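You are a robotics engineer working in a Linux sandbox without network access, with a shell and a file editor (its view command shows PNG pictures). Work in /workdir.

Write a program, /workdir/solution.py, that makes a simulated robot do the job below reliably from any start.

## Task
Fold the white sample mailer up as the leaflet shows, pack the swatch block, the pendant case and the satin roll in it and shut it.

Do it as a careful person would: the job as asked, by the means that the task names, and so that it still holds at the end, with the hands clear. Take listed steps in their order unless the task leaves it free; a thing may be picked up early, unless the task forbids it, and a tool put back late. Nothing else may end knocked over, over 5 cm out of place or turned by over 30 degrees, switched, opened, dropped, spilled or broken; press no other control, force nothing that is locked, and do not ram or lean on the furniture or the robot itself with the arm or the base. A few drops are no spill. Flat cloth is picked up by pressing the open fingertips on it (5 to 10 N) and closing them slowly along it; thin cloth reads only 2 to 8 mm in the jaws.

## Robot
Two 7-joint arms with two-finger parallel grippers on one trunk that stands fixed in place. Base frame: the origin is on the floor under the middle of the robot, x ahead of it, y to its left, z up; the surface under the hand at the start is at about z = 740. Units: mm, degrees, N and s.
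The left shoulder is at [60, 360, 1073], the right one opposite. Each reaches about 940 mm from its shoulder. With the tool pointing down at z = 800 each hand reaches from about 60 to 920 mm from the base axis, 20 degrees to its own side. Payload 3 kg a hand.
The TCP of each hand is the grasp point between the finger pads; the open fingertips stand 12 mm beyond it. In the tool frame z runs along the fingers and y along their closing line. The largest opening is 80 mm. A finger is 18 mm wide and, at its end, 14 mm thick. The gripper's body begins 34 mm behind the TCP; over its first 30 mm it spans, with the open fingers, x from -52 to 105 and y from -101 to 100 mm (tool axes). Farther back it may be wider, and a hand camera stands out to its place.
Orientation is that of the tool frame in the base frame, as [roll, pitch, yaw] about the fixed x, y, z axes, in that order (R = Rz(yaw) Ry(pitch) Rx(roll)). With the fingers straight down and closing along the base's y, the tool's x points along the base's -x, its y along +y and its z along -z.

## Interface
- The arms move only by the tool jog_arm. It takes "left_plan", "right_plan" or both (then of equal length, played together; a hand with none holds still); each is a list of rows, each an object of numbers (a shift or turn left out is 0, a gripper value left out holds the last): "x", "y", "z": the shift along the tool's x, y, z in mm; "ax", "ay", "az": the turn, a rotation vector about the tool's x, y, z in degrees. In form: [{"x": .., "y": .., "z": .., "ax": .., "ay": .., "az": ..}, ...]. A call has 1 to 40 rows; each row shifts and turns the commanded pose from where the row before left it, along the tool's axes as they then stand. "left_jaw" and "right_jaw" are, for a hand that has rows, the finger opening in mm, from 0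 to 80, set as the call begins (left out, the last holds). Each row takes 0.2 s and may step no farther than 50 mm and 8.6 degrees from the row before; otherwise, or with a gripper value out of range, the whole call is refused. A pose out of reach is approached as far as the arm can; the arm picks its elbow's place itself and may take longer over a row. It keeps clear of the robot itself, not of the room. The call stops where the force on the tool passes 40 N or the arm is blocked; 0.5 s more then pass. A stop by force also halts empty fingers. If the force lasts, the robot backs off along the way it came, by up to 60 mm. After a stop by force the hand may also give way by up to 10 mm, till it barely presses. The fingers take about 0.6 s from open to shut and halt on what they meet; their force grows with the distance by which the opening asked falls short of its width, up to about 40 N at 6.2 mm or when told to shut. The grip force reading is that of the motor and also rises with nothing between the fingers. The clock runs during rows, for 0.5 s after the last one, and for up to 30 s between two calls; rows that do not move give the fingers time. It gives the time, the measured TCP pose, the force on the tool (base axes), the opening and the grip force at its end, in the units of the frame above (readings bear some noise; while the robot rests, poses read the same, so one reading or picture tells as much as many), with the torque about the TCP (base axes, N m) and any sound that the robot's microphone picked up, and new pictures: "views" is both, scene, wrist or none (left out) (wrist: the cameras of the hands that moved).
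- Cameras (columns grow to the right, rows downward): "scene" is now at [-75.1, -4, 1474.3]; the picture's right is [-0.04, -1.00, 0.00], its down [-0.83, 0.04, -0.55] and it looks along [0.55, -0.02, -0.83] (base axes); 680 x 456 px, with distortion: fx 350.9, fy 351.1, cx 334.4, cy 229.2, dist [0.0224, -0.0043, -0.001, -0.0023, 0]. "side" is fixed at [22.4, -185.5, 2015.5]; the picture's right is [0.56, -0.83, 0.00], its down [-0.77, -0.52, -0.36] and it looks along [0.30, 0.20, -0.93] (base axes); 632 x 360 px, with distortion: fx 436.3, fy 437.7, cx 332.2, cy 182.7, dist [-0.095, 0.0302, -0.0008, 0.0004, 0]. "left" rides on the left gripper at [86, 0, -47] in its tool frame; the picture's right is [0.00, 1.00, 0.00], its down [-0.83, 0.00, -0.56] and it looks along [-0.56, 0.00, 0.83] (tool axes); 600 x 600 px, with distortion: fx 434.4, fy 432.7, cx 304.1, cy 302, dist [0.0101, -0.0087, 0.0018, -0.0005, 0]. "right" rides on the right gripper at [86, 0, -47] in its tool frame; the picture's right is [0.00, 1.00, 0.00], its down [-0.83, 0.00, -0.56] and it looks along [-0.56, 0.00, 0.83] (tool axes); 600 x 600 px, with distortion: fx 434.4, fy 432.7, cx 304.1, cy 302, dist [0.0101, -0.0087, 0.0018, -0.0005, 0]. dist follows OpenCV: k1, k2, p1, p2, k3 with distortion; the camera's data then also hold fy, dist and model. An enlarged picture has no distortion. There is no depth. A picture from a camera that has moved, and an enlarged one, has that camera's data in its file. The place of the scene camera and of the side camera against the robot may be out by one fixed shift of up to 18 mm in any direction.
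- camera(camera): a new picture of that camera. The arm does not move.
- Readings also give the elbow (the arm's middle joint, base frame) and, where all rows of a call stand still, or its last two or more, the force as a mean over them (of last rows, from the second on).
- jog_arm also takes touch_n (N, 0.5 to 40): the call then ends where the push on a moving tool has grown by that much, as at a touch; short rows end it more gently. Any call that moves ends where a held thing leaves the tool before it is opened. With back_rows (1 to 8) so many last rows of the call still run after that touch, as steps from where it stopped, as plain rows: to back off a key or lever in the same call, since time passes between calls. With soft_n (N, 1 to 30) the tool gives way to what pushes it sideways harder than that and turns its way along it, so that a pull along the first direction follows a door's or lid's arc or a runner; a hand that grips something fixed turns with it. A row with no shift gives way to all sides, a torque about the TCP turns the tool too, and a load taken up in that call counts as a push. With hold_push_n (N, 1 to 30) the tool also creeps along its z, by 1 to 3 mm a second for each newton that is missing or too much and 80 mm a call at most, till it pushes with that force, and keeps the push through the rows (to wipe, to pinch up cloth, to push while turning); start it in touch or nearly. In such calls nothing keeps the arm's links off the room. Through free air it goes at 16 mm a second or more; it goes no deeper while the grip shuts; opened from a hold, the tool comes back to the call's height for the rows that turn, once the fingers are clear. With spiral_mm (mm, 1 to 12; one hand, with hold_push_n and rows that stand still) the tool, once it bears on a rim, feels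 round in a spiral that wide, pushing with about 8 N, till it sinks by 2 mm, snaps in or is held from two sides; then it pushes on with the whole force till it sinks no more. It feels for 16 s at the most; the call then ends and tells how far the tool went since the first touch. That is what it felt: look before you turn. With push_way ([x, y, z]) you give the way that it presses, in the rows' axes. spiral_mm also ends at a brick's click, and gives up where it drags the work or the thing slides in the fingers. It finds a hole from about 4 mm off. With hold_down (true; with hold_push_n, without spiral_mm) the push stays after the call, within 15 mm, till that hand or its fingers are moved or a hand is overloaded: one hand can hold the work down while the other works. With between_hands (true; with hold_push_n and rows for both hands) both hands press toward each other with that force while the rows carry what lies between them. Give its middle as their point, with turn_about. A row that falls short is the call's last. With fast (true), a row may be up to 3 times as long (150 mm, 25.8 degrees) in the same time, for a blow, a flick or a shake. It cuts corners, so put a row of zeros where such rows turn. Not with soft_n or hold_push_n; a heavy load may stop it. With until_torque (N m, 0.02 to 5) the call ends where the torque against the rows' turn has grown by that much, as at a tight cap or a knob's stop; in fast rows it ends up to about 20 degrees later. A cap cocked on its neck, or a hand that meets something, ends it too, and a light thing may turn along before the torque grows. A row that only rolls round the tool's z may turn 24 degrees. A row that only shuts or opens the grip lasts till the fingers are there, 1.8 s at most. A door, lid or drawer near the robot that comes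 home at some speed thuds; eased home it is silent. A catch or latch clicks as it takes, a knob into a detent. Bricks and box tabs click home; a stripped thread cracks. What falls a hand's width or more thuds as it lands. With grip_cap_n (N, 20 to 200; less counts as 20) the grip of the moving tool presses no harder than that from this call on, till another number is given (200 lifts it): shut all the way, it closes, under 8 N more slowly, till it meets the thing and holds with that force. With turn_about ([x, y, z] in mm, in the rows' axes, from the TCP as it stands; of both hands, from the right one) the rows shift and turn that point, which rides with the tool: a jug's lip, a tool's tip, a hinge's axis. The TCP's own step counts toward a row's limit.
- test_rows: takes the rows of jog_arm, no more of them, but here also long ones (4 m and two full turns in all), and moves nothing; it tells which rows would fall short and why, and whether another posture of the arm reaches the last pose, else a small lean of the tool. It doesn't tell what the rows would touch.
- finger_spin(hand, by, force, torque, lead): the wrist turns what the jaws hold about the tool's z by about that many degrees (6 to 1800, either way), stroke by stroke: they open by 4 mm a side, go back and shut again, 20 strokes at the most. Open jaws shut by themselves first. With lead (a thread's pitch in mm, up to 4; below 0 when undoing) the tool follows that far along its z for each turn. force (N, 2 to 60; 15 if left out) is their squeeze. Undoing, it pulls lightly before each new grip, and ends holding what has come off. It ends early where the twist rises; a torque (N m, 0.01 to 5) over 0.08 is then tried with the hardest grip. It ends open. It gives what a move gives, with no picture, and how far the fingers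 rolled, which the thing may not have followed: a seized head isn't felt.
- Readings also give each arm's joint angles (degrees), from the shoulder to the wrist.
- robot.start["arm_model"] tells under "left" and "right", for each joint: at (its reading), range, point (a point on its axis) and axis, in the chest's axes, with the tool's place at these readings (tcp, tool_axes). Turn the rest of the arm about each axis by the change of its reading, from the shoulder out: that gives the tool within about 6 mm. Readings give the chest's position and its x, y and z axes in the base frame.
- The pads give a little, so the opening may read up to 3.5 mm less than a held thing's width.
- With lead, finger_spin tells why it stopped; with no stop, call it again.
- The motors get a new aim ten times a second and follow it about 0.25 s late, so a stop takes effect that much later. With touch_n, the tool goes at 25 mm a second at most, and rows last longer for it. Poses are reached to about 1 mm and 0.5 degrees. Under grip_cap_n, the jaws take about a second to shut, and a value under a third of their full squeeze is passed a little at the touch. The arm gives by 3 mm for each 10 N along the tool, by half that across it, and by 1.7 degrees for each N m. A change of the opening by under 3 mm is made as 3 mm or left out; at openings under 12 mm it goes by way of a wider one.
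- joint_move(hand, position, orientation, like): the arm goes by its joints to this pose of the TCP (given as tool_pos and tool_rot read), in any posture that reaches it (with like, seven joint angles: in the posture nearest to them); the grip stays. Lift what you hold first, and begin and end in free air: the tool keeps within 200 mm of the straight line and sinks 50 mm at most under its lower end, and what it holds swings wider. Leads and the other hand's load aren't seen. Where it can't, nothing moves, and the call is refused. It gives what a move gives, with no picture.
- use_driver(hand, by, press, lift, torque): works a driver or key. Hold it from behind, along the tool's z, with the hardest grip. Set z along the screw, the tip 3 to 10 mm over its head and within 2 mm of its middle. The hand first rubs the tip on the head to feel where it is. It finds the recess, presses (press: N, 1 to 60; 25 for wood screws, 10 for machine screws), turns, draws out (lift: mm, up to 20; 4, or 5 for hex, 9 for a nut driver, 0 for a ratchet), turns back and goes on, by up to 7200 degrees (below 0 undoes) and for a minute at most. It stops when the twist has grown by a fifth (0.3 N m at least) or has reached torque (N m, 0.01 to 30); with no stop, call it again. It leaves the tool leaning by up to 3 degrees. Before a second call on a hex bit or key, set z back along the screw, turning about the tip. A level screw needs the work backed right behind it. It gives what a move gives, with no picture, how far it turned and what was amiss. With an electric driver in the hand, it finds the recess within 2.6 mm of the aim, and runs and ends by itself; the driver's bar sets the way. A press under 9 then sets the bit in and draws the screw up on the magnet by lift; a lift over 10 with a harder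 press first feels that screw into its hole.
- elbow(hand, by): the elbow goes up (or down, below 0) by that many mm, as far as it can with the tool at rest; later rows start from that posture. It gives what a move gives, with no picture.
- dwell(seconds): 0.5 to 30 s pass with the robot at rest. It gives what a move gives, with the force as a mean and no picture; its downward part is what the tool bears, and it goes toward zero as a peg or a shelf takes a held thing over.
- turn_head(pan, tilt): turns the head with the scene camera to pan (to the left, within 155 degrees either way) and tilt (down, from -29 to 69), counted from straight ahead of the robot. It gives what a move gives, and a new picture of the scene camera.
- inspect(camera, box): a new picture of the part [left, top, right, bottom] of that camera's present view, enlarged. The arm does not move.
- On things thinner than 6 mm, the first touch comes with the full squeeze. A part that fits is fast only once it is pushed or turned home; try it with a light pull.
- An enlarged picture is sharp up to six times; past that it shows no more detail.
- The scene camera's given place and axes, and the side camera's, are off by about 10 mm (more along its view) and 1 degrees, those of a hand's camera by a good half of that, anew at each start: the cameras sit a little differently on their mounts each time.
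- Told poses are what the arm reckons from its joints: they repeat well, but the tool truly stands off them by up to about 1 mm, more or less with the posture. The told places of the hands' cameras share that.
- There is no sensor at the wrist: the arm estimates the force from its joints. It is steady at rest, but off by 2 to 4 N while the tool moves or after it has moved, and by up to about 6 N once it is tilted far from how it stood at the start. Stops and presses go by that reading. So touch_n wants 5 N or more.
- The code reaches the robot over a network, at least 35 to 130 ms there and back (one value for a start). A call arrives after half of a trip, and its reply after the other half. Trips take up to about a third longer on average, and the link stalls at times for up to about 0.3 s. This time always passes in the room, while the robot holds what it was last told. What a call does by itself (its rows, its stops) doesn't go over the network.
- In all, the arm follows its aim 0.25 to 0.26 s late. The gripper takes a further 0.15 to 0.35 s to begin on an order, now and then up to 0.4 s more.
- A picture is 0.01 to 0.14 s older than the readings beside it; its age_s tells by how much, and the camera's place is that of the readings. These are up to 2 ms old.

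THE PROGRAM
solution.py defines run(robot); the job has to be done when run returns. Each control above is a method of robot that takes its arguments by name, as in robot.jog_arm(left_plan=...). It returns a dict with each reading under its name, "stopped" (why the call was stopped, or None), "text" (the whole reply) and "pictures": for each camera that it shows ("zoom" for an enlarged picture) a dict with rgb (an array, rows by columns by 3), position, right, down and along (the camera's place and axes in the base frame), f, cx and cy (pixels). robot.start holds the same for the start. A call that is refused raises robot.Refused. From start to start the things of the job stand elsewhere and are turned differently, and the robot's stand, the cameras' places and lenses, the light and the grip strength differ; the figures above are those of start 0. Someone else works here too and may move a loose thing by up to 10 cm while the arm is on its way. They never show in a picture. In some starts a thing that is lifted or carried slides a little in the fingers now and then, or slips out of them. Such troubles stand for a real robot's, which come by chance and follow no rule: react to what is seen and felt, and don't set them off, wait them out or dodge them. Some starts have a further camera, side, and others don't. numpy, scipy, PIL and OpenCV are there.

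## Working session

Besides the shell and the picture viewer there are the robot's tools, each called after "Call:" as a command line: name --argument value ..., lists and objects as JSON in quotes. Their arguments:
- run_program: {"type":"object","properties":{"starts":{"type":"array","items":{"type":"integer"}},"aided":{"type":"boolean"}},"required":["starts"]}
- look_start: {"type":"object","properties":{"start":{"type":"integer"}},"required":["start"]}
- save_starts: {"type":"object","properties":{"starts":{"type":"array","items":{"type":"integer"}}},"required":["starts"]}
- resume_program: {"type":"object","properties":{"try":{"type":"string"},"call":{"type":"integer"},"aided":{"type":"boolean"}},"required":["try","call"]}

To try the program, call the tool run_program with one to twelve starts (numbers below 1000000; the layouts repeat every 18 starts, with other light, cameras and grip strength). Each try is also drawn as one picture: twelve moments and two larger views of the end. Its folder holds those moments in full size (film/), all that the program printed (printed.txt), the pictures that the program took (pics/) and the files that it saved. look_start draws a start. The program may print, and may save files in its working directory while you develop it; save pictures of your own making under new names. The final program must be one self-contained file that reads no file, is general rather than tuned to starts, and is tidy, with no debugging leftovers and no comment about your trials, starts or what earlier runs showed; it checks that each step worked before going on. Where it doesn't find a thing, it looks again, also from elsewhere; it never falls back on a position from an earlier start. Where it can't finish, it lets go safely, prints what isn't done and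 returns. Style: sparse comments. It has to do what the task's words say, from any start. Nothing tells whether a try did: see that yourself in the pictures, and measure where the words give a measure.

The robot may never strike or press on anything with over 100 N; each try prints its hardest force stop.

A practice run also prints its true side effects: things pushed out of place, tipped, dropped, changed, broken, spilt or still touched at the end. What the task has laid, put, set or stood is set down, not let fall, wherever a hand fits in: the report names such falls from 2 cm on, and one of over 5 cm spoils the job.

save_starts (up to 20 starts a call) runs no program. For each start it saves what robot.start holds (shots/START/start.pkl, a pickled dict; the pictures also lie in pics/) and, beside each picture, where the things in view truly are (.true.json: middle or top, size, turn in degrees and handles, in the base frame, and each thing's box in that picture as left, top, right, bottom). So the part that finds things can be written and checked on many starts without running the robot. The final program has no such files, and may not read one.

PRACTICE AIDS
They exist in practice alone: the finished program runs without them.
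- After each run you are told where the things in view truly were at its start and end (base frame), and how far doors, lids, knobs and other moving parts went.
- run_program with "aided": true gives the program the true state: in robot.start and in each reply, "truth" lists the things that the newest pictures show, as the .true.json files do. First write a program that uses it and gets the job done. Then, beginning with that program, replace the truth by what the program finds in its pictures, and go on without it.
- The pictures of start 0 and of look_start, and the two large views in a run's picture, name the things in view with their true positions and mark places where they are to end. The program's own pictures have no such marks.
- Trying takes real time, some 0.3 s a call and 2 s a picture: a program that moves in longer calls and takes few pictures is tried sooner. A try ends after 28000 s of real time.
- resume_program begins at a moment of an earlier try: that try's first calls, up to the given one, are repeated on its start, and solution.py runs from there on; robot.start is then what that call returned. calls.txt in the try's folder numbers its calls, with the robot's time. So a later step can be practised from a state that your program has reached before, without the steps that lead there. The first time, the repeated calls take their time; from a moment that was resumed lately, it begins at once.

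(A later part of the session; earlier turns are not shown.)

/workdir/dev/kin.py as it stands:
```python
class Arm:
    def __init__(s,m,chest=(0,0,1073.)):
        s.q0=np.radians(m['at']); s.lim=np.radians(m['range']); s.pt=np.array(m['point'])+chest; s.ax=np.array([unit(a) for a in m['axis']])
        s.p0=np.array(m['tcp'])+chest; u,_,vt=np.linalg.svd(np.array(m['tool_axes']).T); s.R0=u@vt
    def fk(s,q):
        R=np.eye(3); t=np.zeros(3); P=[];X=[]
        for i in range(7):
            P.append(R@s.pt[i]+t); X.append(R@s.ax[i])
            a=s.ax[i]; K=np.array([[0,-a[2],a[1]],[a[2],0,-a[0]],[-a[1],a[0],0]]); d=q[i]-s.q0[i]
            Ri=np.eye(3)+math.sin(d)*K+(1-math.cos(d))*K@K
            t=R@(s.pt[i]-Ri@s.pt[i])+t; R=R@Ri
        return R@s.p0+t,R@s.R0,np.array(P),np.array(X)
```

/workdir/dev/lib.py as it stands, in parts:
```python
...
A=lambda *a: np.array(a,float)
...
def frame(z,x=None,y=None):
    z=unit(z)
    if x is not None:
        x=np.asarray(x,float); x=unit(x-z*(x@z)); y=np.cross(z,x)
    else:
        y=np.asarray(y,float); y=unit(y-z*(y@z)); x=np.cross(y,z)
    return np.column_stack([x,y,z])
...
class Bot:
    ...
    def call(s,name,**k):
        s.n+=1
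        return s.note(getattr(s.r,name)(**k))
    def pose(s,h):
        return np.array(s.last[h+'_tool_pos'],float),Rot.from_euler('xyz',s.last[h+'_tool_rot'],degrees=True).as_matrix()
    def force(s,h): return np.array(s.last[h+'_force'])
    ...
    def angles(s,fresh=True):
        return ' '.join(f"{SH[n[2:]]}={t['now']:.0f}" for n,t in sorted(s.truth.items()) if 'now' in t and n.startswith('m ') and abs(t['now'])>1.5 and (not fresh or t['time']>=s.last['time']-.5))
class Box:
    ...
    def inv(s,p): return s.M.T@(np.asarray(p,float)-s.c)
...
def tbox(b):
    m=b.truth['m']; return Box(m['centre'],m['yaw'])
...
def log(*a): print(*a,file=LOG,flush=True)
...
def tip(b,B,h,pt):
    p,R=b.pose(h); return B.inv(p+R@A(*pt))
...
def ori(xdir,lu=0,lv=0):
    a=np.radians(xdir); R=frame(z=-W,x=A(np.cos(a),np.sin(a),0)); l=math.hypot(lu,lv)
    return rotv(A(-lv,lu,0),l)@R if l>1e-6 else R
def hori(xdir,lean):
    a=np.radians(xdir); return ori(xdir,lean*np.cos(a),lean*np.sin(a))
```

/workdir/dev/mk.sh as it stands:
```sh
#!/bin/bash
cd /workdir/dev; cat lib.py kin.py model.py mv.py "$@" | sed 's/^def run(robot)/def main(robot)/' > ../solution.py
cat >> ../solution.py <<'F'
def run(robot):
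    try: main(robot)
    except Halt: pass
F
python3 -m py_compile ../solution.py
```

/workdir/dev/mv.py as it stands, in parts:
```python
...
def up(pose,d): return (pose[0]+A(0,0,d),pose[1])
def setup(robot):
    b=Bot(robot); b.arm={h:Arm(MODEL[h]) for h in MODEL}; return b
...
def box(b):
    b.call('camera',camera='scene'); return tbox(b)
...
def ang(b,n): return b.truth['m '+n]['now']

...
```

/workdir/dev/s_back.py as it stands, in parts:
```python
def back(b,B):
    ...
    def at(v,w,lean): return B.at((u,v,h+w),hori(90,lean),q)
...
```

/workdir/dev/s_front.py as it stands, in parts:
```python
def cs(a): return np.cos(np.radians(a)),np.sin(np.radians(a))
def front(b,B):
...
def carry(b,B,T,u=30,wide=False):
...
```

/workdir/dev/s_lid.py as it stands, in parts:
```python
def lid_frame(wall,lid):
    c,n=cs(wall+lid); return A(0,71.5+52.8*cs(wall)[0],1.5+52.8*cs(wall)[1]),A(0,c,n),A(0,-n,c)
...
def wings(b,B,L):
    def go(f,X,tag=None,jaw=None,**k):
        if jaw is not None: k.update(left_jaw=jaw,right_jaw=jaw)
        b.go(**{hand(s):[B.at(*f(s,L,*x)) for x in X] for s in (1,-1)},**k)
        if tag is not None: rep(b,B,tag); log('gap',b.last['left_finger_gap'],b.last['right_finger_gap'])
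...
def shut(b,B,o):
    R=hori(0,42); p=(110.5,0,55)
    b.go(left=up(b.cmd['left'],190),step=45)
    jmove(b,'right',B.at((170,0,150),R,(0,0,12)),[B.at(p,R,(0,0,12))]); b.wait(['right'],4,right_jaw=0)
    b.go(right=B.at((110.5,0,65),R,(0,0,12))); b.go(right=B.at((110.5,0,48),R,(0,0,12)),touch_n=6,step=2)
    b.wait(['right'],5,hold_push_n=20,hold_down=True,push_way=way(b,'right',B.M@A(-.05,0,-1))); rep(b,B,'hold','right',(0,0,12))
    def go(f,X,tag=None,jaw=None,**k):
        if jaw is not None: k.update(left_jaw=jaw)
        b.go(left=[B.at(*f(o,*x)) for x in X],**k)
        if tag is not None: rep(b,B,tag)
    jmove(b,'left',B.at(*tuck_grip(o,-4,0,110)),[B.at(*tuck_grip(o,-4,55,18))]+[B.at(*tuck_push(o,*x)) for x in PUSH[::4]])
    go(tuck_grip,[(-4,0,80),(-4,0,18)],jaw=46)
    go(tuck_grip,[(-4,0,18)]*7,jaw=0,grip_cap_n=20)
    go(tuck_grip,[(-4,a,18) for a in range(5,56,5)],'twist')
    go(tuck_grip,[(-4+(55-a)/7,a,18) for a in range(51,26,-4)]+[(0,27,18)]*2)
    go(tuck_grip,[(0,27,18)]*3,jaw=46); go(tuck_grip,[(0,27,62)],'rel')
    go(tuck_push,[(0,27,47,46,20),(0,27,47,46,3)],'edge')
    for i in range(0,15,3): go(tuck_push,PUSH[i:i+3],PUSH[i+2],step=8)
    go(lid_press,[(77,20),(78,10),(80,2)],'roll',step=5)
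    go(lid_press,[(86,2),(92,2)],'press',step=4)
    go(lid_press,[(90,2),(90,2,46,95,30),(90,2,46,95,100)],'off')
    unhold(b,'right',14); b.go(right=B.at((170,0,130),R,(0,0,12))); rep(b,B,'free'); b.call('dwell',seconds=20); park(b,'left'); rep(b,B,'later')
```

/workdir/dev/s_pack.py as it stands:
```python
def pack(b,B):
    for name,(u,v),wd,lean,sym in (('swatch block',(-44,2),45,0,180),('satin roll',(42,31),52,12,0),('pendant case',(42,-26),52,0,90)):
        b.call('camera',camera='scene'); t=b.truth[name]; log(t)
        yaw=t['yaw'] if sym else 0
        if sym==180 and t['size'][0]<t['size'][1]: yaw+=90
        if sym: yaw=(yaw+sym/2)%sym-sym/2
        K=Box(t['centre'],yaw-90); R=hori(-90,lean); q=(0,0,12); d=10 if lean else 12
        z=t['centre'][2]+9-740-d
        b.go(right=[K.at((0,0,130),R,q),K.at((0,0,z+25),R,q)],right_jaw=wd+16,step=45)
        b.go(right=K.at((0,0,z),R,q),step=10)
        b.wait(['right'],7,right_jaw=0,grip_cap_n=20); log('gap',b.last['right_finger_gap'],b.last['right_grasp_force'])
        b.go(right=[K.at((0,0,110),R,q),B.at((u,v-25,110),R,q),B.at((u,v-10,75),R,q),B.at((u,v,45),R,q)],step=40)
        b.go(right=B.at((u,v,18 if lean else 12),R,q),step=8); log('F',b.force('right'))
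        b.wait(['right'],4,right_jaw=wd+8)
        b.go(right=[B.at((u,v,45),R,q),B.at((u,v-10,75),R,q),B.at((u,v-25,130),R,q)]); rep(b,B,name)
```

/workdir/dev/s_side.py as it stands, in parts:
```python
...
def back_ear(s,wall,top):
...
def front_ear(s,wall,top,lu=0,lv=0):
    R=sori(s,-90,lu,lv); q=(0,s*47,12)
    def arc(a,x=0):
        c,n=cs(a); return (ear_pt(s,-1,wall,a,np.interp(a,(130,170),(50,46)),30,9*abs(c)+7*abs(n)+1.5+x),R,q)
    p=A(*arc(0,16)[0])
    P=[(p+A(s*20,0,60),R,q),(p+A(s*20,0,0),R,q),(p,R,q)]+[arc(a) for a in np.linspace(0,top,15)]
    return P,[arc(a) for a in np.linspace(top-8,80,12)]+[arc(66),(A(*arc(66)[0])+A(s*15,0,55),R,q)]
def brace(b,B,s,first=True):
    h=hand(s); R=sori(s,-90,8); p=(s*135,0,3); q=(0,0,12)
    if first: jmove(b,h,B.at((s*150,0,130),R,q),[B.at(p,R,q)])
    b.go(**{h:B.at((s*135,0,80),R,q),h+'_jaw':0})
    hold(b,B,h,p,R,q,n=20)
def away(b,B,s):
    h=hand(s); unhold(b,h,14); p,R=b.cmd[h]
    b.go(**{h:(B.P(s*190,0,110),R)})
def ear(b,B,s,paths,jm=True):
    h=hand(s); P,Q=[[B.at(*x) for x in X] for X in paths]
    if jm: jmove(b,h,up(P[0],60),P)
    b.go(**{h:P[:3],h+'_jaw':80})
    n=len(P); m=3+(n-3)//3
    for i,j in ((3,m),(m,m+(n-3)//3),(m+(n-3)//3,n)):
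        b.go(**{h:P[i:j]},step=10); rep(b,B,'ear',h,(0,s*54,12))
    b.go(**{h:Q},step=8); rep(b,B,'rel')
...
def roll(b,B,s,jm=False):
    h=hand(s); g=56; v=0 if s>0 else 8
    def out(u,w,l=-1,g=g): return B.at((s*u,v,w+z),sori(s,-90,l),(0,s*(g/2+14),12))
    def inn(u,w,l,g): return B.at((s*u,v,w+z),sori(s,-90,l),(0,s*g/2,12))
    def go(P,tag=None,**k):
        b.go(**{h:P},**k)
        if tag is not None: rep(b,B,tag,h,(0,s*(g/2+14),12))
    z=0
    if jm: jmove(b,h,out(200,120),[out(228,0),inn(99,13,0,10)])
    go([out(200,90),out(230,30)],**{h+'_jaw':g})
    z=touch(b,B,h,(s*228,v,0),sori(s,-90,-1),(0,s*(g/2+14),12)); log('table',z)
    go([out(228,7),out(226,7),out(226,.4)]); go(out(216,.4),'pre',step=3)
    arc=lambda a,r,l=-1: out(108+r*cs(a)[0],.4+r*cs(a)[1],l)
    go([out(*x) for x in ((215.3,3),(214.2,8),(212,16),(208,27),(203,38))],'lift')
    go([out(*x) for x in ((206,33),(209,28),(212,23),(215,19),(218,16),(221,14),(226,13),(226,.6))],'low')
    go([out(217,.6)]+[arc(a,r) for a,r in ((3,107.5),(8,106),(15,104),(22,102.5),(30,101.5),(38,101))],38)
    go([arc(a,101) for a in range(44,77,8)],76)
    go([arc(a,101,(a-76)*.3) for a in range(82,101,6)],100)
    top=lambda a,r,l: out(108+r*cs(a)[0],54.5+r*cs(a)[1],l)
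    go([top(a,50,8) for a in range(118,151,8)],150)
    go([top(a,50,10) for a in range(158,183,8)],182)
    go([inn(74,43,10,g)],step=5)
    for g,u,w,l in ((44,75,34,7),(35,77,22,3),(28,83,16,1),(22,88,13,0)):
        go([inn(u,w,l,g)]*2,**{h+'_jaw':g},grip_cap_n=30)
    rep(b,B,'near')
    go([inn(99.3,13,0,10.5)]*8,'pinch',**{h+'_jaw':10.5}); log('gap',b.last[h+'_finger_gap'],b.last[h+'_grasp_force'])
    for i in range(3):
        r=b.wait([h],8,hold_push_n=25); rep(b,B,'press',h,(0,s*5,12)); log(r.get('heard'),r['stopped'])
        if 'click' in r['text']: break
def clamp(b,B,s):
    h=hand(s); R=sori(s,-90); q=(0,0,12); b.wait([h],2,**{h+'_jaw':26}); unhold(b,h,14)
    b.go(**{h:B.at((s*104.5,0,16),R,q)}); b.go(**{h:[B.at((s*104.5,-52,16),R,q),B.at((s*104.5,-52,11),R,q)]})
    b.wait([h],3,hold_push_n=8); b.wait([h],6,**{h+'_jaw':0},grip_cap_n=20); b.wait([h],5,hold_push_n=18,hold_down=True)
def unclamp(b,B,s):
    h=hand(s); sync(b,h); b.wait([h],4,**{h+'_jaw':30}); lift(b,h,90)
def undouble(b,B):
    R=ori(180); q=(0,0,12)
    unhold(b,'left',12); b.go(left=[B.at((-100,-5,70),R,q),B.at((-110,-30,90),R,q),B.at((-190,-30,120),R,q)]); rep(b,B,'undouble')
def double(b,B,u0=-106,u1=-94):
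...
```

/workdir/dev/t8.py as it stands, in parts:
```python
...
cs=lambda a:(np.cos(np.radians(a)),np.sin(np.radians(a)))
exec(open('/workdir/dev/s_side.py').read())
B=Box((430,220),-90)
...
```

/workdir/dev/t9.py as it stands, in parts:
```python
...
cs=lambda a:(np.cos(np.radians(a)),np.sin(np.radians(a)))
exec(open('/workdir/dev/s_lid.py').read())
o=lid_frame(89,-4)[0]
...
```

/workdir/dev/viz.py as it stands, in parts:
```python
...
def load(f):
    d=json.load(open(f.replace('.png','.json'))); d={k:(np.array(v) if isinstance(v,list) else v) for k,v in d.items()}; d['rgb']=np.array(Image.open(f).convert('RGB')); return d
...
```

View /workdir/pics/a.png

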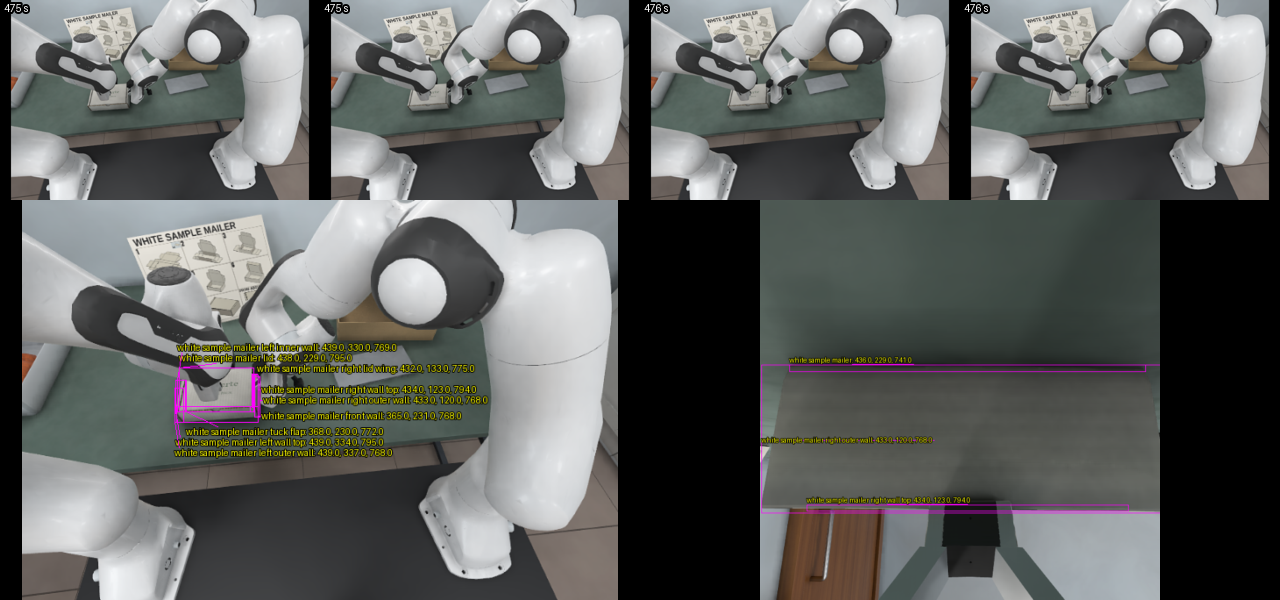

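View /workdir/pics/lay.png

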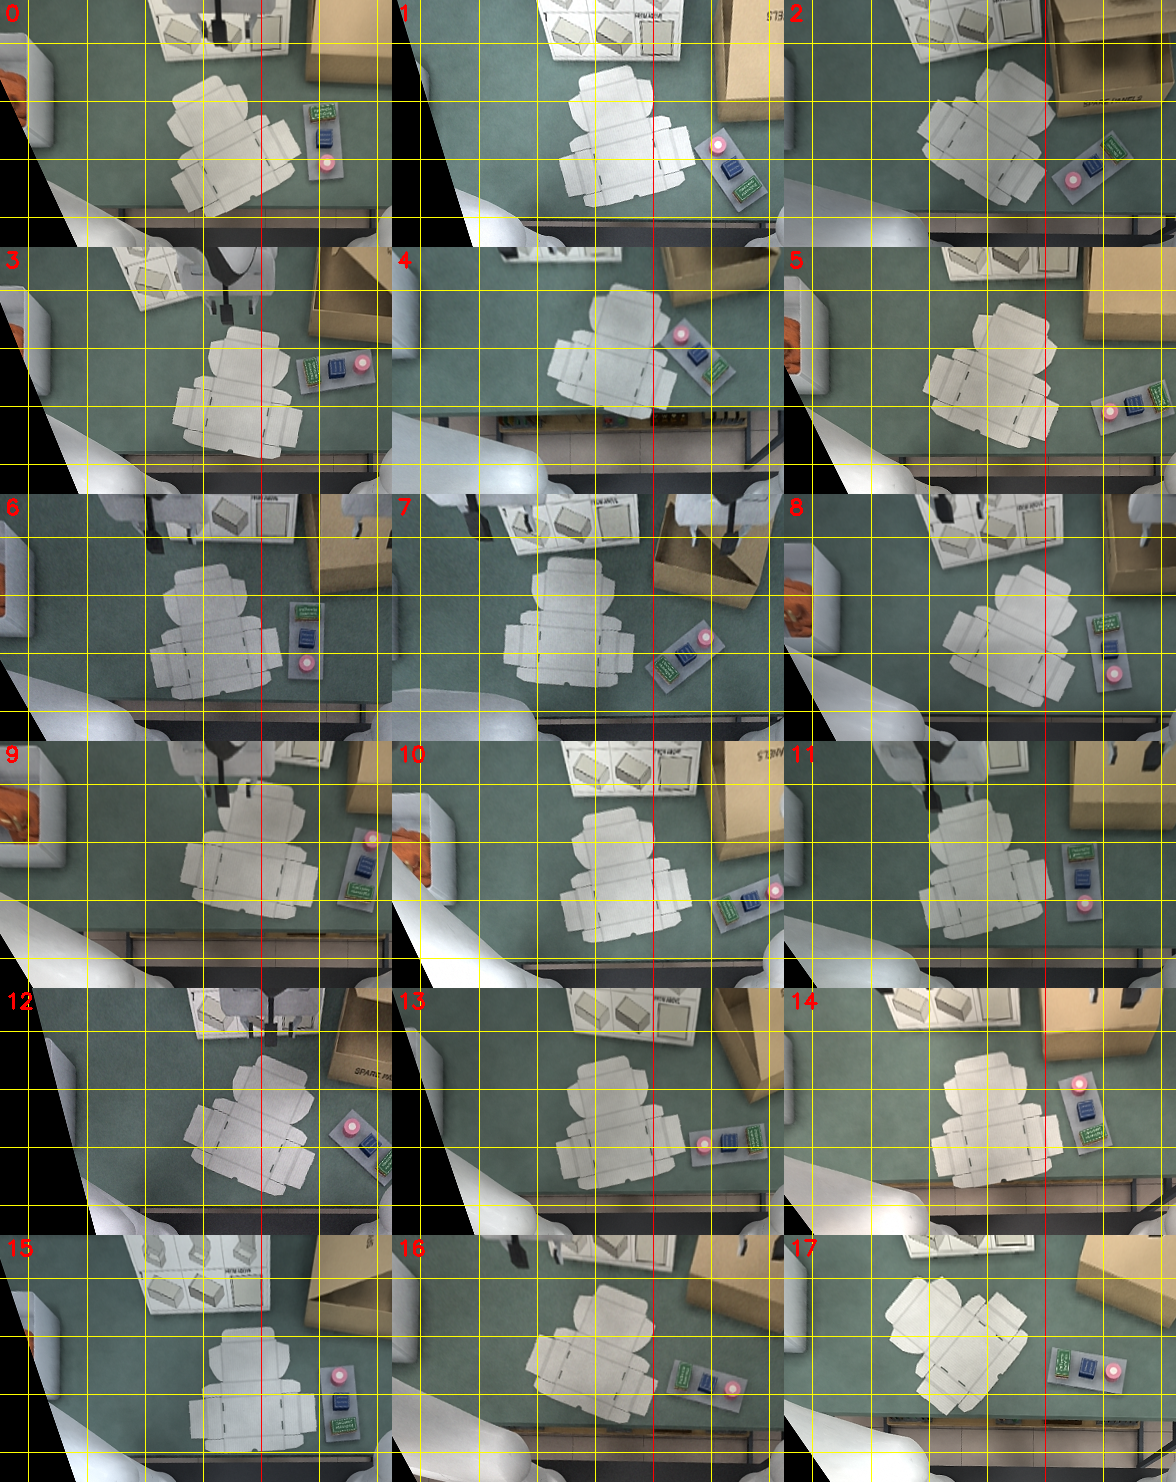

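```bash
cd /workdir; python3 - <<'E'
import json,glob,pickle
for i in range(18):
    T={}
    for f in glob.glob(f'shots/{i}/pics/*.true.json'):
        d=json.load(open(f)); d=d if isinstance(d,list) else d.get('things',d)
        for t in d: T[t['name']]=t
    s=pickle.load(open(f'shots/{i}/start.pkl','rb'))
    g=lambda n:(tuple(int(x) for x in T[n].get('centre',T[n].get('top'))[:3])+(int(T[n].get('yaw',0)),)) if n in T else None
    print(i,g('white sample mailer'),'board',g('sample board'),s['head pan, tilt'],list(s['pictures']), [n for n in T if 'mailer' not in n and n not in('swatch block','pendant case','satin roll','sample board')] if i<2 else '')
print(s.keys()); print({k:(v if k!='rgb' else v.shape) for k,v in s['pictures']['left'].items()})
E
cat dev/geo.py | head -80
```

```text
0 (375, 82, 741, -62) board (458, -217, 744, -85) [-2.6, 56.4] ['scene', 'right', 'left', 'side'] []
1 (381, 93, 741, -75) board (352, -251, 744, 125) [-10.7, 58.6] ['scene', 'right', 'left', 'side'] ['mailing box lid', 'mailing box', 'leaflet']
2 (439, 222, 741, -123) board None [8.2, 56.2] ['scene', 'right', 'left', 'side'] 
3 (355, 95, 741, -101) board None [-5.9, 56.7] ['scene', 'right', 'left', 'side'] 
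4 (510, 163, 741, -108) board (559, -135, 744, 132) [5.2, 51.8] ['scene', 'right', 'left', 'side'] 
5 (424, 171, 741, -112) board (389, -302, 744, -164) [-3.7, 55.7] ['scene', 'right', 'left', 'side'] 
6 (379, 141, 741, -79) board (439, -167, 744, -91) [-2.1, 55.6] ['scene', 'right', 'left', 'side'] 
7 (420, 278, 741, -95) board (387, -118, 744, 38) [10.1, 56.5] ['scene', 'right', 'left', 'side'] 
8 (387, 131, 741, -116) board (399, -208, 744, -81) [-1.1, 57.1] ['scene', 'right', 'left', 'side'] 
9 (466, 50, 741, -101) board (481, -324, 744, 77) [-1.8, 55.9] ['scene', 'right', 'left', 'side'] 
10 (397, 76, 741, -79) board (377, -348, 744, 20) [-7.2, 57.6] ['scene', 'right', 'left', 'side'] 
11 (411, 187, 741, -75) board (451, -137, 744, -86) [4.9, 55.2] ['scene', 'right', 'left', 'side'] 
12 (392, 53, 741, -113) board (385, -353, 744, 137) [-13.1, 57.2] ['scene', 'right', 'left', 'side'] 
13 (392, 124, 741, -78) board (391, -250, 744, -174) [-8.7, 58.2] ['scene', 'right', 'left', 'side'] 
14 (397, 158, 741, -80) board (498, -146, 744, 105) [5.6, 54.1] ['scene', 'right', 'left', 'side'] 
15 (325, 29, 741, -87) board (364, -275, 744, 95) [-9.6, 58.4] ['scene', 'right', 'left', 'side'] 
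16 (457, 211, 741, -110) board (424, -184, 744, -14) [-5.1, 57.7] ['scene', 'right', 'left', 'side'] 
17 (546, 253, 741, -38) board (492, -140, 744, -8) [1.4, 51.9] ['scene', 'right', 'left', 'side'] 
dict_keys(['stopped', 'text', 'time', 'left_tool_pos', 'left_tool_rot', 'left_force', 'left_torque', 'left_finger_gap', 'left_grasp_force', 'left_joint angles', 'left_elbow', 'right_tool_pos', 'right_tool_rot', 'right_force', 'right_torque', 'right_finger_gap', 'right_grasp_force', 'right_joint angles', 'right_elbow', 'chest position', 'chest axes', 'head pan, tilt', 'pictures', 'arm_model'])
{'position': array([ 496.1,  386.2, 1092.4]), 'right': array([-7.e-04,  1.e+00, -1.e-04]), 'down': array([8.270e-01, 6.000e-04, 5.622e-01]), 'along': array([ 5.622e-01,  3.000e-04, -8.270e-01]), 'f': 434.4, 'cx': 304.1, 'cy': 302.0, 'fy': 432.7, 'dist': array([ 0.0101, -0.0087,  0.0018, -0.0005,  0.    ]), 'model': 'radial', 'age_s': 0.037, 'rgb': (600, 600, 3)}
# local clearance + IK model (development only)
import pickle, cv2, sys
src=open('/workdir/dev/lib.py').read().replace("LOG=open('log.txt','w')","LOG=sys.stdout")
exec(src); exec(open('/workdir/dev/kin.py').read())
M0=pickle.load(open('/workdir/shots/0/start.pkl','rb'))['arm_model']
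ARM={h:Arm(M0[h]) for h in M0}
def ik(h,p,R,q=None,it=60,pull=.15):
    a=ARM[h]; q=(a.q0.copy() if q is None else q.copy())
    for k in range(it):
        pp,RR,P,X=a.fk(q)
        e=np.r_[(p-pp)/300,Rot.from_matrix(R@RR.T).as_rotvec()]
        J=np.vstack([np.cross(X,pp-P).T/300,X.T]); Ji=J.T@np.linalg.inv(J@J.T+1e-4*np.eye(6))
        d=Ji@e
        if k<it-6:
            mid=a.lim.mean(1); half=(a.lim[:,1]-a.lim[:,0])/2
            g=-((q-mid)/half)**7*2; g[2]-=q[2]*.5
            d+=(np.eye(7)-Ji@J)@g*pull
        n=np.abs(d).max()
        q=np.clip(q+d*min(1,.35/max(n,1e-9)),a.lim[:,0],a.lim[:,1])
        if n<1e-4: break
    pp,RR,_,_=a.fk(q)
    return q,np.linalg.norm(p-pp)+5*np.degrees(Rot.from_matrix(R@RR.T).magnitude())
def ikbest(h,p,R):
    best=None
    for j7 in (-170,-45,80):
        q=ARM[h].q0.copy(); q[6]=np.radians(j7); q,e=ik(h,p,R,q)
        m=margin(h,q)
        if best is None or (e>1,-m)<(best[1]>1,-best[2]): best=(q,e,m)
    return best
def margin(h,q): l=ARM[h].lim; return np.degrees(min((q-l[:,0]).min(),(l[:,1]-q).min()))
def caps(h,q):
    p,R,P,X=ARM[h].fk(q); w=P[5]; e=P[3]; f=X[4]*np.sign(X[4]@(w-e)); y=X[5]*(-1 if h=='left' else 1)
    return [(P[0],P[2],65),(P[2],e,65),(w-f*384,w-f*220,62),(w-f*200+y*60,w+y*82,42),(w+y*40,w+y*82,50),(w,p-R[:,2]*207,48),(p-R[:,2]*150,p-R[:,2]*245,45)]
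def cap_pts(c,n=8):
    return np.vstack([np.linspace(a,b,n) for a,b,r in c]),np.concatenate([[r]*n for a,b,r in c])
def armarm(ql,qr):
    a,ra=cap_pts(caps('left',ql)); b,rb=cap_pts(caps('right',qr))
    return (np.linalg.norm(a[:,None]-b[None],axis=2)-ra[:,None]-rb[None]).min()
def hand_boxes(g):
    B=[('body',(-20,20),(-101,101),(-60,-34)),('body',(-28,28),(-101,101),(-110,-60)),('cam',(74,109),(-17,17),(-83,-46)),('stalk',(28,80),(-10,10),(-90,-66)),('bbox',(-52,-28),(-20,20),(-82,-43)),('wrist',(-40,40),(-40,40),(-250,-108))]
    for s in (1,-1):
        B+=[('tip',(-9,9),tuple(sorted((s*g/2,s*(g/2+14)))),(-6,12)),('fing',(-10,10),tuple(sorted((s*(g/2+2),s*(g/2+19)))),(-15,-6)),('fing',(-10,10),tuple(sorted((s*(g/2+2),s*(g/2+25)))),(-35,-15))]
    return [(n,A(*[np.mean(r) for r in (x,y,z)]),A(*[(r[1]-r[0])/2 for r in (x,y,z)])) for n,x,y,z in B]
CORN=np.array([[i,j,k] for i in(-1,1) for j in(-1,1) for k in(-1,1)],float)
def sdf(P,c,h):
    d=np.abs(P-c)-h; return np.linalg.norm(np.maximum(d,0),axis=1)+np.minimum(d.max(1),0)
def hand_pts(g):
    out=[]
    for n,c,h in hand_boxes(g):
        ax=[np.linspace(-k,k,max(2,int(2*k/12)+1)) for k in h]
        G=np.stack(np.meshgrid(*ax),-1).reshape(-1,3); out.append(c+G[(np.abs(np.abs(G)-h)<1e-6).any(1)])
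    return np.vstack(out)
def hand_vs(pose,g,P,skip=()):
    p,R=pose; Q=(P-p)@R
    return min((sdf(Q,c,h).min(),n) for n,c,h in hand_boxes(g) if n not in skip)
def hand_table(pose,g,z=740,skip=('tip',)):
    p,R=pose
    return min((((c+CORN*h)@R.T+p)[:,2].min()-z,n) for n,c,h in hand_boxes(g) if n not in skip)
def hand_hand(a,ga,b,gb): return hand_vs(a,ga,hand_pts(gb)@b[1].T+b[0])
# panels: name -> parent, hinge point, axis, polygon (flat coordinates)
def mir(P,su=1,sv=1): return [(u*su,v*sv) for u,v in P]
EAR=[(104.7,73.6),(167,73.7),(171.3,78),(171.3,106),(146,118.5),(104.7,122)]
WING=[(97.3,257),(140.5,241.5),(140.5,185.5),(133,168),(125,153),(118,141),(111,133),(103,128),(97.3,127)]
def rc(u0,u1,v0,v1): return [(u0,v0),(u1,v0),(u1,v1),(u0,v1)]
PAN={'base':(None,None,None,rc(-108,108,-71.5,71.5)),'F':('base',(0,-71.5),-U,rc(-104.7,104.7,-123.5,-71.5)),'B':('base',(0,71.5),U,rc(-104.7,104.7,71.5,124.3)),
 'lid':('B',(0,124.3),U,rc(-97.3,97.3,124.3,263.5)),'tuck':('lid',(0,263.5),U,rc(-92,92,263.5,310))}
for c,s in (('R',1),('L',-1)):
    PAN.update({c+'fe':('F',(s*104.7,0),-s*V,mir(EAR,s,-1)),c+'be':('B',(s*104.7,0),-s*V,mir(EAR,s)),c+'w':('lid',(s*97.3,0),-s*V,mir(WING,s)),
     c+'o':('base',(s*108,0),-s*V,mir(rc(108,161,-72.7,72.7),s)),c+'t':(c+'o',(s*161,0),-s*V,mir(rc(161,168,-70,70),s)),c+'i':(c+'t',(s*168,0),-s*V,mir([(168,-69),(218,-66),(218,66),(168,69)],s))})
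def xf(n,ang):
    par,h,ax,_=PAN[n]
    if par is None: return np.eye(3),np.zeros(3)
    R0,t0=xf(par,ang); R=rotv(ax,ang.get(n,0)); h=A(*h,1.5)
    return R0@R,R0@(h-R@h)+t0
def mp(n,ang,u,v,w=1.5): R,t=xf(n,ang); return R@A(u,v,w)+t
def _samp(poly,s=5):
    P=np.array(poly,float); out=[np.linspace(a,b,int(np.linalg.norm(b-a)/s)+2) for a,b in zip(P,np.roll(P,-1,0))]
    G=np.stack(np.meshgrid(np.arange(P[:,0].min(),P[:,0].max(),9),np.arange(P[:,1].min(),P[:,1].max(),9)),-1).reshape(-1,2)
    G=G[[cv2.pointPolygonTest(P.astype(np.float32),tuple(map(float,g)),False)>0 for g in G]]
    Q=np.vstack(out+[G]); return np.c_[Q,np.full(len(Q),1.5)]
```

```bash
cd /workdir/dev; mkdir -p old; cp *.py old/; cat > s_all.py <<'E'
def travel(b,h,pose,then=(),safe=300):
    p,R=b.cmd[h]; z=740+safe
    if p[2]<z-5: b.go(**{h:(A(p[0],p[1],z),R)},step=45)
    high=up(pose,max(0,z-pose[0][2]))
    _jmove(b,h,high,[pose]+list(then))
    if high[0][2]>pose[0][2]+1: b.go(**{h:pose},step=45)
_jmove=jmove
jmove=travel
def park(b,h):
    s=1 if h=='left' else -1
    travel(b,h,(A(380,560 if s>0 else -380,1100),frame(z=-W,x=A(-1,0,0))))
CAM=A(86,0,-47)
def eye(B,target,az,obl,dist):
    R=hori(az,obl-27); c,n=cs(obl); e=A(*target)+dist*A(n*cs(az)[0],n*cs(az)[1],c)
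    return B.at(e,R,CAM)
def own(B,h):
    d=B.inv(A(60,360 if h=='left' else -360,0)); return np.degrees(np.arctan2(d[1],d[0]))
SEEN=open('seen.jsonl','w')
def see(b,B,h,tag,target=(0,0,0),az=None,obl=15,dist=430):
    travel(b,h,eye(B,target,own(B,h) if az is None else az,obl,dist))
    return snap(b,B,h,tag)
def snap(b,B,h,tag):
    r=b.call('camera',camera=h); p=r['pictures'][h]
    import pickle
    pickle.dump(dict(pic=p,tag=tag,hand=h,truth=b.truth,last={k:v for k,v in b.last.items() if k not in('pictures','truth')}),open(f'{b.n:03d}_{tag}.pkl','wb'))
    m=b.truth['m']; log(b.n,'SEE',tag,'|',b.angles(),'| m',B.inv(m['centre'])[:2],round(m['yaw']-B.yaw),m['tilt'])
    return tbox(b)
def rep(b,B,t,h=None,q=None):
    log(b.n,t,'L',B.M.T@b.force('left'),'R',B.M.T@b.force('right'),tip(b,B,h,q) if h else '')
def run(robot):
    b=setup(robot); B=tbox(b); B0=B
    park(b,'left'); park(b,'right'); B=box(b)
    Y=max(b.truth[n]['centre'][1] for n in ('swatch block','satin roll','pendant case'))+75
    x0=np.clip(460,B.c[0]+5,B.c[0]+105); y2=np.clip(Y+275,200,300)
    B=see(b,B,'right','cal',(0,80,0),obl=25); see(b,B,'right','cal',(0,80,0),az=own(B,'right')+70,obl=25); park(b,'right')
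    for d in (-80,80,0): B=see(b,B,'left','cal',(0,80,0),az=own(B,'left')+d)
    front(b,B)
    park(b,'right'); B=see(b,B,'left','front',(0,80,0)); park(b,'left')
    T=Box((x0,np.clip(B0.c[1]+20,100,260)),-15); carry(b,B,T,wide=True); park(b,'right')
    B=see(b,T,'left','carried',(0,80,0)); park(b,'left')
    back(b,B); park(b,'right')
    B=see(b,B,'left','back'); park(b,'left')
    T=Box((x0,y2),-90); carry(b,B,T); park(b,'right')
    B=see(b,T,'left','carried'); park(b,'left')
    brace(b,B,1); B=see(b,B,'left','braced',(-60,0,0),az=180,obl=25,dist=380)
    ear(b,B,-1,back_ear(-1,58,172)); ear(b,B,-1,front_ear(-1,72,172,5,8),jm=False)
    B=see(b,B,'left','lears',(-60,0,0),az=180,obl=25,dist=380)
    double(b,B); away(b,B,1)
    B=see(b,B,'right','double',(60,0,0),az=0,obl=25,dist=380)
    ear(b,B,1,back_ear(1,90,172)); ear(b,B,1,front_ear(1,90,172,5,0),jm=False)
    B=see(b,B,'right','rears',(60,0,0),az=0,obl=25,dist=380)
    roll(b,B,1,True); clamp(b,B,1); undouble(b,B)
    B=see(b,B,'left','rside',(-60,0,0),az=180,obl=25,dist=380)
    roll(b,B,-1,True); unclamp(b,B,-1); park(b,'left'); unclamp(b,B,1); park(b,'right')
    B=see(b,B,'left','sides'); park(b,'left')
    pack(b,B); park(b,'right')
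    B=see(b,B,'left','packed'); park(b,'left')
    L=lid_frame(ang(b,'back wall'),ang(b,'lid')); wings(b,B,L); park(b,'right')
    B=see(b,B,'left','wings'); park(b,'left')
    shut(b,B,lid_frame(ang(b,'back wall'),0)[0]); park(b,'right')
    B=see(b,B,'left','shut'); park(b,'left')
E
python3 - <<'E'
s=open('s_side.py').read()
s=s.replace("        if 'click' in r['text']: break\n","        if 'click' in r['text'] and not r['stopped']: break\n        if i and tip(b,B,h,(0,s*5,12))[2]<10.5: break\n")
open('s_side.py','w').write(s)
s=open('s_pack.py').read()
s=s.replace("        b.call('camera',camera='scene'); t=b.truth[name]; log(t)\n","        t=b.truth[name]; see(b,Box(t['centre'],-90),'right','item',az=-90,obl=20,dist=300); t=b.truth[name]\n")
s=s.replace("; rep(b,B,name)","; rep(b,B,name); see(b,B,'right','put',az=-70,obl=25,dist=330)")
open('s_pack.py','w').write(s)
s=open('s_lid.py').read()
s=s.replace("    b.go(left=up(b.cmd['left'],190),step=45)\n","").replace("; b.call('dwell',seconds=20); park(b,'left'); rep(b,B,'later')","")
open('s_lid.py','w').write(s)
E
cat > lg <<'E'
#!/bin/bash
cd /workdir; for d in $(ls -d runs/* | tail -${1:-1}); do echo == $d $(tail -1 $d/calls.txt); grep -E "${2:-.}" $d/log.txt | sed -E 's/[LR](be|fe|i|o|t)=(8[6-9]|9[0-3]) //g'; done
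E
./mk.sh s_front.py s_back.py s_side.py s_pack.py s_lid.py s_all.py
```

```text
(no output)
```

Call:
run_program --starts '[11]' --aided true

```text
start 11: the program ran to its end; ended at 46 s after 29 calls; force stops 1, the hardest at 40 N; side effects: sample mailer is still touched; picture: runs/061_start11/film.png
truly, at the start (base frame, mm): white sample mailer middle [411.0, 187.0, 741.0], turned -75.0 degrees; swatch block middle [536.0, -131.0, 758.0], turned -83.0 degrees; white sample mailer inside top [415.0, 188.0, 743.0], turned -75.0 degrees; pendant case middle [451.0, -137.0, 758.0], turned -90.0 degrees; satin roll middle [366.0, -144.0, 758.0], turned -86.0 degrees; white sample mailer back wall middle [506.0, 212.0, 741.0], turned to -0.0 degrees (shut 90.0, open 0.0); white sample mailer lid middle [599.0, 236.0, 741.0], turned to 0.0 degrees (shut 90.0, open 0.0); white sample mailer left back ear middle [470.0, 344.0, 741.0], turned to 0.0 degrees (shut 90.0, open 0.0); white sample mailer left outer wall middle [377.0, 318.0, 741.0], turned to 0.0 degrees (shut 90.0, open 0.0); white sample mailer right back ear middle [539.0, 79.0, 741.0], turned to 0.0 degrees (shut 90.0, open 0.0); white sample mailer right outer wall middle [445.0, 57.0, 741.0], turned to 0.0 degrees (shut 90.0, open 0.0); white sample mailer front wall middle [316.0, 163.0, 741.0], turned to 0.0 degrees (shut 90.0, open 0.0); sample board middle [451.0, -137.0, 744.0], turned -86.0 degrees; white sample mailer left wall top middle [369.0, 347.0, 741.0], turned to 0.0 degrees (shut 90.0, open 0.0); white sample mailer left lid wing middle [573.0, 350.0, 741.0], turned to 0.0 degrees (shut 90.0, open 0.0); white sample mailer right lid wing middle [631.0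, 124.0, 741.0], turned to 0.0 degrees (shut 90.0, open 0.0)
truly, at the end (base frame, mm): white sample mailer middle [413.0, 188.0, 741.0], turned -75.0 degrees; swatch block middle [536.0, -131.0, 758.0], turned -83.0 degrees; white sample mailer inside top [417.0, 189.0, 743.0], turned -75.0 degrees; pendant case middle [451.0, -137.0, 758.0], turned -90.0 degrees; satin roll middle [366.0, -144.0, 758.0], turned -86.0 degrees; white sample mailer front wall middle [318.0, 163.0, 742.0], turned to 0.0 degrees (shut 90.0, open 0.0); white sample mailer back wall middle [508.0, 214.0, 741.0], turned to 0.0 degrees (shut 90.0, open 0.0); white sample mailer right front ear middle [355.0, 31.0, 742.0], turned to 0.0 degrees (shut 90.0, open 0.0); white sample mailer left outer wall middle [378.0, 319.0, 742.0], turned to 0.0 degrees (shut 90.0, open 0.0); white sample mailer left back ear middle [471.0, 346.0, 742.0], turned to 0.0 degrees (shut 90.0, open 0.0); white sample mailer left wall top middle [370.0, 348.0, 742.0], turned to -0.0 degrees (shut 90.0, open 0.0); white sample mailer left front ear middle [284.0, 295.0, 742.0], turned to 0.0 degrees (shut 90.0, open 0.0); white sample mailer right outer wall middle [448.0, 58.0, 742.0], turned to 0.0 degrees (shut 90.0, open 0.0); white sample mailer left inner wall middle [362.0, 376.0, 742.0], turned to -0.0 degrees (shut 90.0, open 0.0); white sample mailer lid middle [600.0, 239.0, 742.0], turned to 0.0 degrees (shut 90.0, open 0.0); white sample mailer right back ear middle [542.0, 81.0, 742.0], turned to 0.0 degrees (shut 90.0, open 0.0)
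truly, parts that move: white sample mailer back wall turns from 90 (shut) to 0 (open) degrees: -0 at the start, -0 to -0 on the way, 0 at the end; white sample mailer lid turns from 90 (shut) to 0 (open) degrees: 0 at the start, 0 to 0 on the way, 0 at the end; white sample mailer left back ear turns from 90 (shut) to 0 (open) degrees: 0 at the start, 0 to 0 on the way, 0 at the end; white sample mailer left outer wall turns from 90 (shut) to 0 (open) degrees: 0 at the start, 0 to 0 on the way, 0 at the end; white sample mailer right back ear turns from 90 (shut) to 0 (open) degrees: 0 at the start, 0 to 0 on the way, 0 at the end; white sample mailer right outer wall turns from 90 (shut) to 0 (open) degrees: 0 at the start, 0 to 0 on the way, 0 at the end; white sample mailer front wall turns from 90 (shut) to 0 (open) degrees: 0 at the start, 0 to 0 on the way, 0 at the end; white sample mailer left wall top turns from 90 (shut) to 0 (open) degrees: 0 at the start, 0 to 0 on the way, -0 at the end
```

```bash
cd /workdir; dev/lg 1 'SEE|HALT|stopped|SHORT|jmove|SOUND|left tool'
```

```text
== runs/061_start11 29 45.5 s camera
6 SEE cal |  | m [0. 0.] 0 0
8 SEE cal |  | m [0. 0.] 0 0
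11 SEE cal |  | m [0. 0.] 0 0
13 SEE cal |  | m [0. 0.] 0 0
15 SEE cal |  | m [0. 0.] 0 0
  stopped: 28 stopped in row 1 (left hand): the force on the tool passed its limit at 40 N (the readings are from 
HALT  [413.0, 188.0, 741.0] -75.0
```

```bash
cd /workdir; dev/lg; tail -14 runs/061_start11/calls.txt; ls runs/061_start11; grep -n "def front" -A12 dev/old/e8.py | head -30
```

```text
== runs/061_start11 29 45.5 s camera
6 SEE cal |  | m [0. 0.] 0 0
8 SEE cal |  | m [0. 0.] 0 0
11 SEE cal |  | m [0. 0.] 0 0
13 SEE cal |  | m [0. 0.] 0 0
15 SEE cal |  | m [0. 0.] 0 0
hold [ 1.7 -1.8 25. ]
  stopped: 28 stopped in row 1 (left hand): the force on the tool passed its limit at 40 N (the readings are from 
HALT  [413.0, 188.0, 741.0] -75.0
16 26.0 s joint_move
17 27.2 s jog_arm
18 29.3 s jog_arm
19 31.2 s jog_arm
20 32.8 s jog_arm
21 36.3 s joint_move
22 37.7 s jog_arm
23 39.4 s jog_arm
24 40.2 s jog_arm
25 41.9 s jog_arm
26 43.2 s jog_arm
27 44.4 s jog_arm
28 45.4 s jog_arm
29 45.5 s camera
006_cal.pkl
008_cal.pkl
011_cal.pkl
013_cal.pkl
015_cal.pkl
calls.txt
film
film.png
log.txt
pics
printed.txt
seen.jsonl
solution.py
```

```bash
cd /workdir/dev; cat > e26.py <<'E'
def run(robot):
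    b=setup(robot); B=Box((411,187),-75); R=ori(0,0,1); q=(0,-14,12); u=40
    p=tip(b,B,'right',q); h=p[2]
    def s(t): b.call('camera',camera='scene'); log(t,tip(b,B,'right',q),'L',B.M.T@b.force('left'),tip(b,B,'left',(-6,0,12)),'R',B.M.T@b.force('right'),b.truth['m']['centre'],b.last['left_joint angles'])
    s(0)
    for v in (-127,-125,-123,-122,-121,-120,-119,-118):
        b.go(right=B.at((u,v,h),R,q),step=3); s(v)
E
./mk.sh s_front.py e26.py
```

```text
(no output)
```

Call:
resume_program --try "061_start11" --call 26 --aided true

```text
start 11: the program ran to its end; ended at 51 s after 17 calls; force stops 1, the hardest at 40 N; side effects: sample mailer is still touched; picture: runs/062_start11/film.png
truly, at the start (base frame, mm): white sample mailer middle [411.0, 187.0, 741.0], turned -75.0 degrees; swatch block middle [536.0, -131.0, 758.0], turned -83.0 degrees; white sample mailer inside top [415.0, 188.0, 743.0], turned -75.0 degrees; pendant case middle [451.0, -137.0, 758.0], turned -90.0 degrees; satin roll middle [366.0, -144.0, 758.0], turned -86.0 degrees; white sample mailer back wall middle [506.0, 212.0, 741.0], turned to -0.0 degrees (shut 90.0, open 0.0); white sample mailer lid middle [599.0, 236.0, 741.0], turned to 0.0 degrees (shut 90.0, open 0.0); white sample mailer left back ear middle [470.0, 344.0, 741.0], turned to 0.0 degrees (shut 90.0, open 0.0); white sample mailer left outer wall middle [377.0, 318.0, 741.0], turned to 0.0 degrees (shut 90.0, open 0.0); white sample mailer right back ear middle [539.0, 79.0, 741.0], turned to 0.0 degrees (shut 90.0, open 0.0); white sample mailer right outer wall middle [445.0, 57.0, 741.0], turned to 0.0 degrees (shut 90.0, open 0.0); white sample mailer front wall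 middle [316.0, 163.0, 741.0], turned to 0.0 degrees (shut 90.0, open 0.0); sample board middle [451.0, -137.0, 744.0], turned -86.0 degrees; white sample mailer left wall top middle [369.0, 347.0, 741.0], turned to 0.0 degrees (shut 90.0, open 0.0); white sample mailer left lid wing middle [573.0, 350.0, 741.0], turned to 0.0 degrees (shut 90.0, open 0.0); white sample mailer right lid wing middle [631.0, 124.0, 741.0], turned to 0.0 degrees (shut 90.0, open 0.0)
truly, at the end (base frame, mm): white sample mailer middle [413.0, 188.0, 741.0], turned -75.0 degrees; swatch block middle [536.0, -131.0, 758.0], turned -83.0 degrees; white sample mailer inside top [417.0, 189.0, 743.0], turned -75.0 degrees; pendant case middle [451.0, -137.0, 758.0], turned -90.0 degrees; satin roll middle [366.0, -144.0, 758.0], turned -86.0 degrees; white sample mailer front wall middle [318.0, 163.0, 742.0], turned to 0.0 degrees (shut 90.0, open 0.0); white sample mailer back wall middle [508.0, 214.0, 742.0], turned to 0.0 degrees (shut 90.0, open 0.0); white sample mailer right front ear middle [355.0, 31.0, 742.0], turned to 0.0 degrees (shut 90.0, open 0.0); white sample mailer left outer wall middle [378.0, 319.0, 742.0], turned to 0.0 degrees (shut 90.0, open 0.0); white sample mailer left back ear middle [471.0, 346.0, 742.0], turned to 0.0 degrees (shut 90.0, open 0.0); white sample mailer left wall top middle [370.0, 348.0, 742.0], turned to -0.0 degrees (shut 90.0, open 0.0); white sample mailer left front ear middle [284.0, 296.0, 742.0], turned to 0.0 degrees (shut 90.0, open 0.0); white sample mailer right outer wall middle [448.0, 58.0, 742.0], turned to 0.0 degrees (shut 90.0, open 0.0); white sample mailer left inner wall middle [363.0, 376.0, 742.0], turned to -0.0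 degrees (shut 90.0, open 0.0); white sample mailer lid middle [601.0, 239.0, 742.0], turned to -0.0 degrees (shut 90.0, open 0.0); white sample mailer right back ear middle [542.0, 81.0, 742.0], turned to 0.0 degrees (shut 90.0, open 0.0)
truly, parts that move: white sample mailer back wall turns from 90 (shut) to 0 (open) degrees: -0 at the start, -0 to -0 on the way, 0 at the end; white sample mailer lid turns from 90 (shut) to 0 (open) degrees: 0 at the start, 0 to 0 on the way, -0 at the end; white sample mailer left back ear turns from 90 (shut) to 0 (open) degrees: 0 at the start, 0 to 0 on the way, 0 at the end; white sample mailer left outer wall turns from 90 (shut) to 0 (open) degrees: 0 at the start, 0 to 0 on the way, 0 at the end; white sample mailer right back ear turns from 90 (shut) to 0 (open) degrees: 0 at the start, 0 to 0 on the way, 0 at the end; white sample mailer right outer wall turns from 90 (shut) to 0 (open) degrees: 0 at the start, 0 to 0 on the way, 0 at the end; white sample mailer front wall turns from 90 (shut) to 0 (open) degrees: 0 at the start, 0 to 0 on the way, 0 at the end; white sample mailer left wall top turns from 90 (shut) to 0 (open) degrees: 0 at the start, 0 to 0 on the way, -0 at the end
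```

```bash
cd /workdir; dev/lg
```

```text
== runs/062_start11 43 51.2 s camera
0 [  39.2 -129.     0.6] L [ 2.3 -0.5 25.6] [-24.6  15.    4.9] R [ 1.4 -0.3 -0.3] [411.0, 187.0, 741.0] [15.7, 27.5, 0.2, 134.1, 22.1, 51.4, 11.8]
-127 [  40.2 -126.7    0.5] L [ 2.2 -0.5 25.2] [-24.6  15.    4.9] R [ 1.1 -1.  -0.4] [411.0, 187.0, 741.0] [15.7, 27.5, 0.2, 134.1, 22.1, 51.4, 11.8]
-125 [  41.  -124.4    0.6] L [ 2.2 -0.6 25.5] [-24.6  15.    4.9] R [ 0.5 -1.6 -1.4] [411.0, 187.0, 741.0] [15.7, 27.5, 0.2, 134.1, 22.1, 51.4, 11.8]
-123 [  40.2 -123.4    0.8] L [ 2.3 -0.4 25.3] [-24.6  15.    4.9] R [-0.5 -3.6 -1.3] [411.0, 187.0, 741.0] [15.7, 27.5, 0.2, 134.1, 22.1, 51.4, 11.8]
-122 [  40.1 -123.3    0.8] L [ 2.4 -0.3 25.1] [-24.6  15.    4.9] R [-0.1 -5.9  1.2] [411.0, 187.0, 741.0] [15.7, 27.5, 0.2, 134.1, 22.1, 51.4, 11.8]
-121 [  40.2 -123.1    0.8] L [ 2.4 -0.1 24.9] [-24.7  15.1   4.9] R [-0.1 -8.1  1.8] [411.0, 187.0, 741.0] [15.7, 27.5, 0.2, 134.1, 22.1, 51.4, 11.8]
-120 [  40.3 -122.7    0.8] L [ 2.2  0.8 24.5] [-24.7  15.4   4.9] R [ 0.4 -9.4  2.4] [411.0, 188.0, 741.0] [15.7, 27.5, 0.1, 134.1, 22.1, 51.3, 11.9]
-119 [  40.3 -122.4    0.8] L [ 1.9  1.3 24.6] [-24.9  15.6   4.9] R [  2.7 -10.9   3.7] [411.0, 188.0, 741.0] [15.6, 27.5, 0.1, 134.1, 22.1, 51.3, 11.9]
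  stopped: 16 stopped in row 1 (left hand): the force on the tool passed its limit at 40 N (the readings are from 
HALT  [413.0, 188.0, 741.0] -75.0
```

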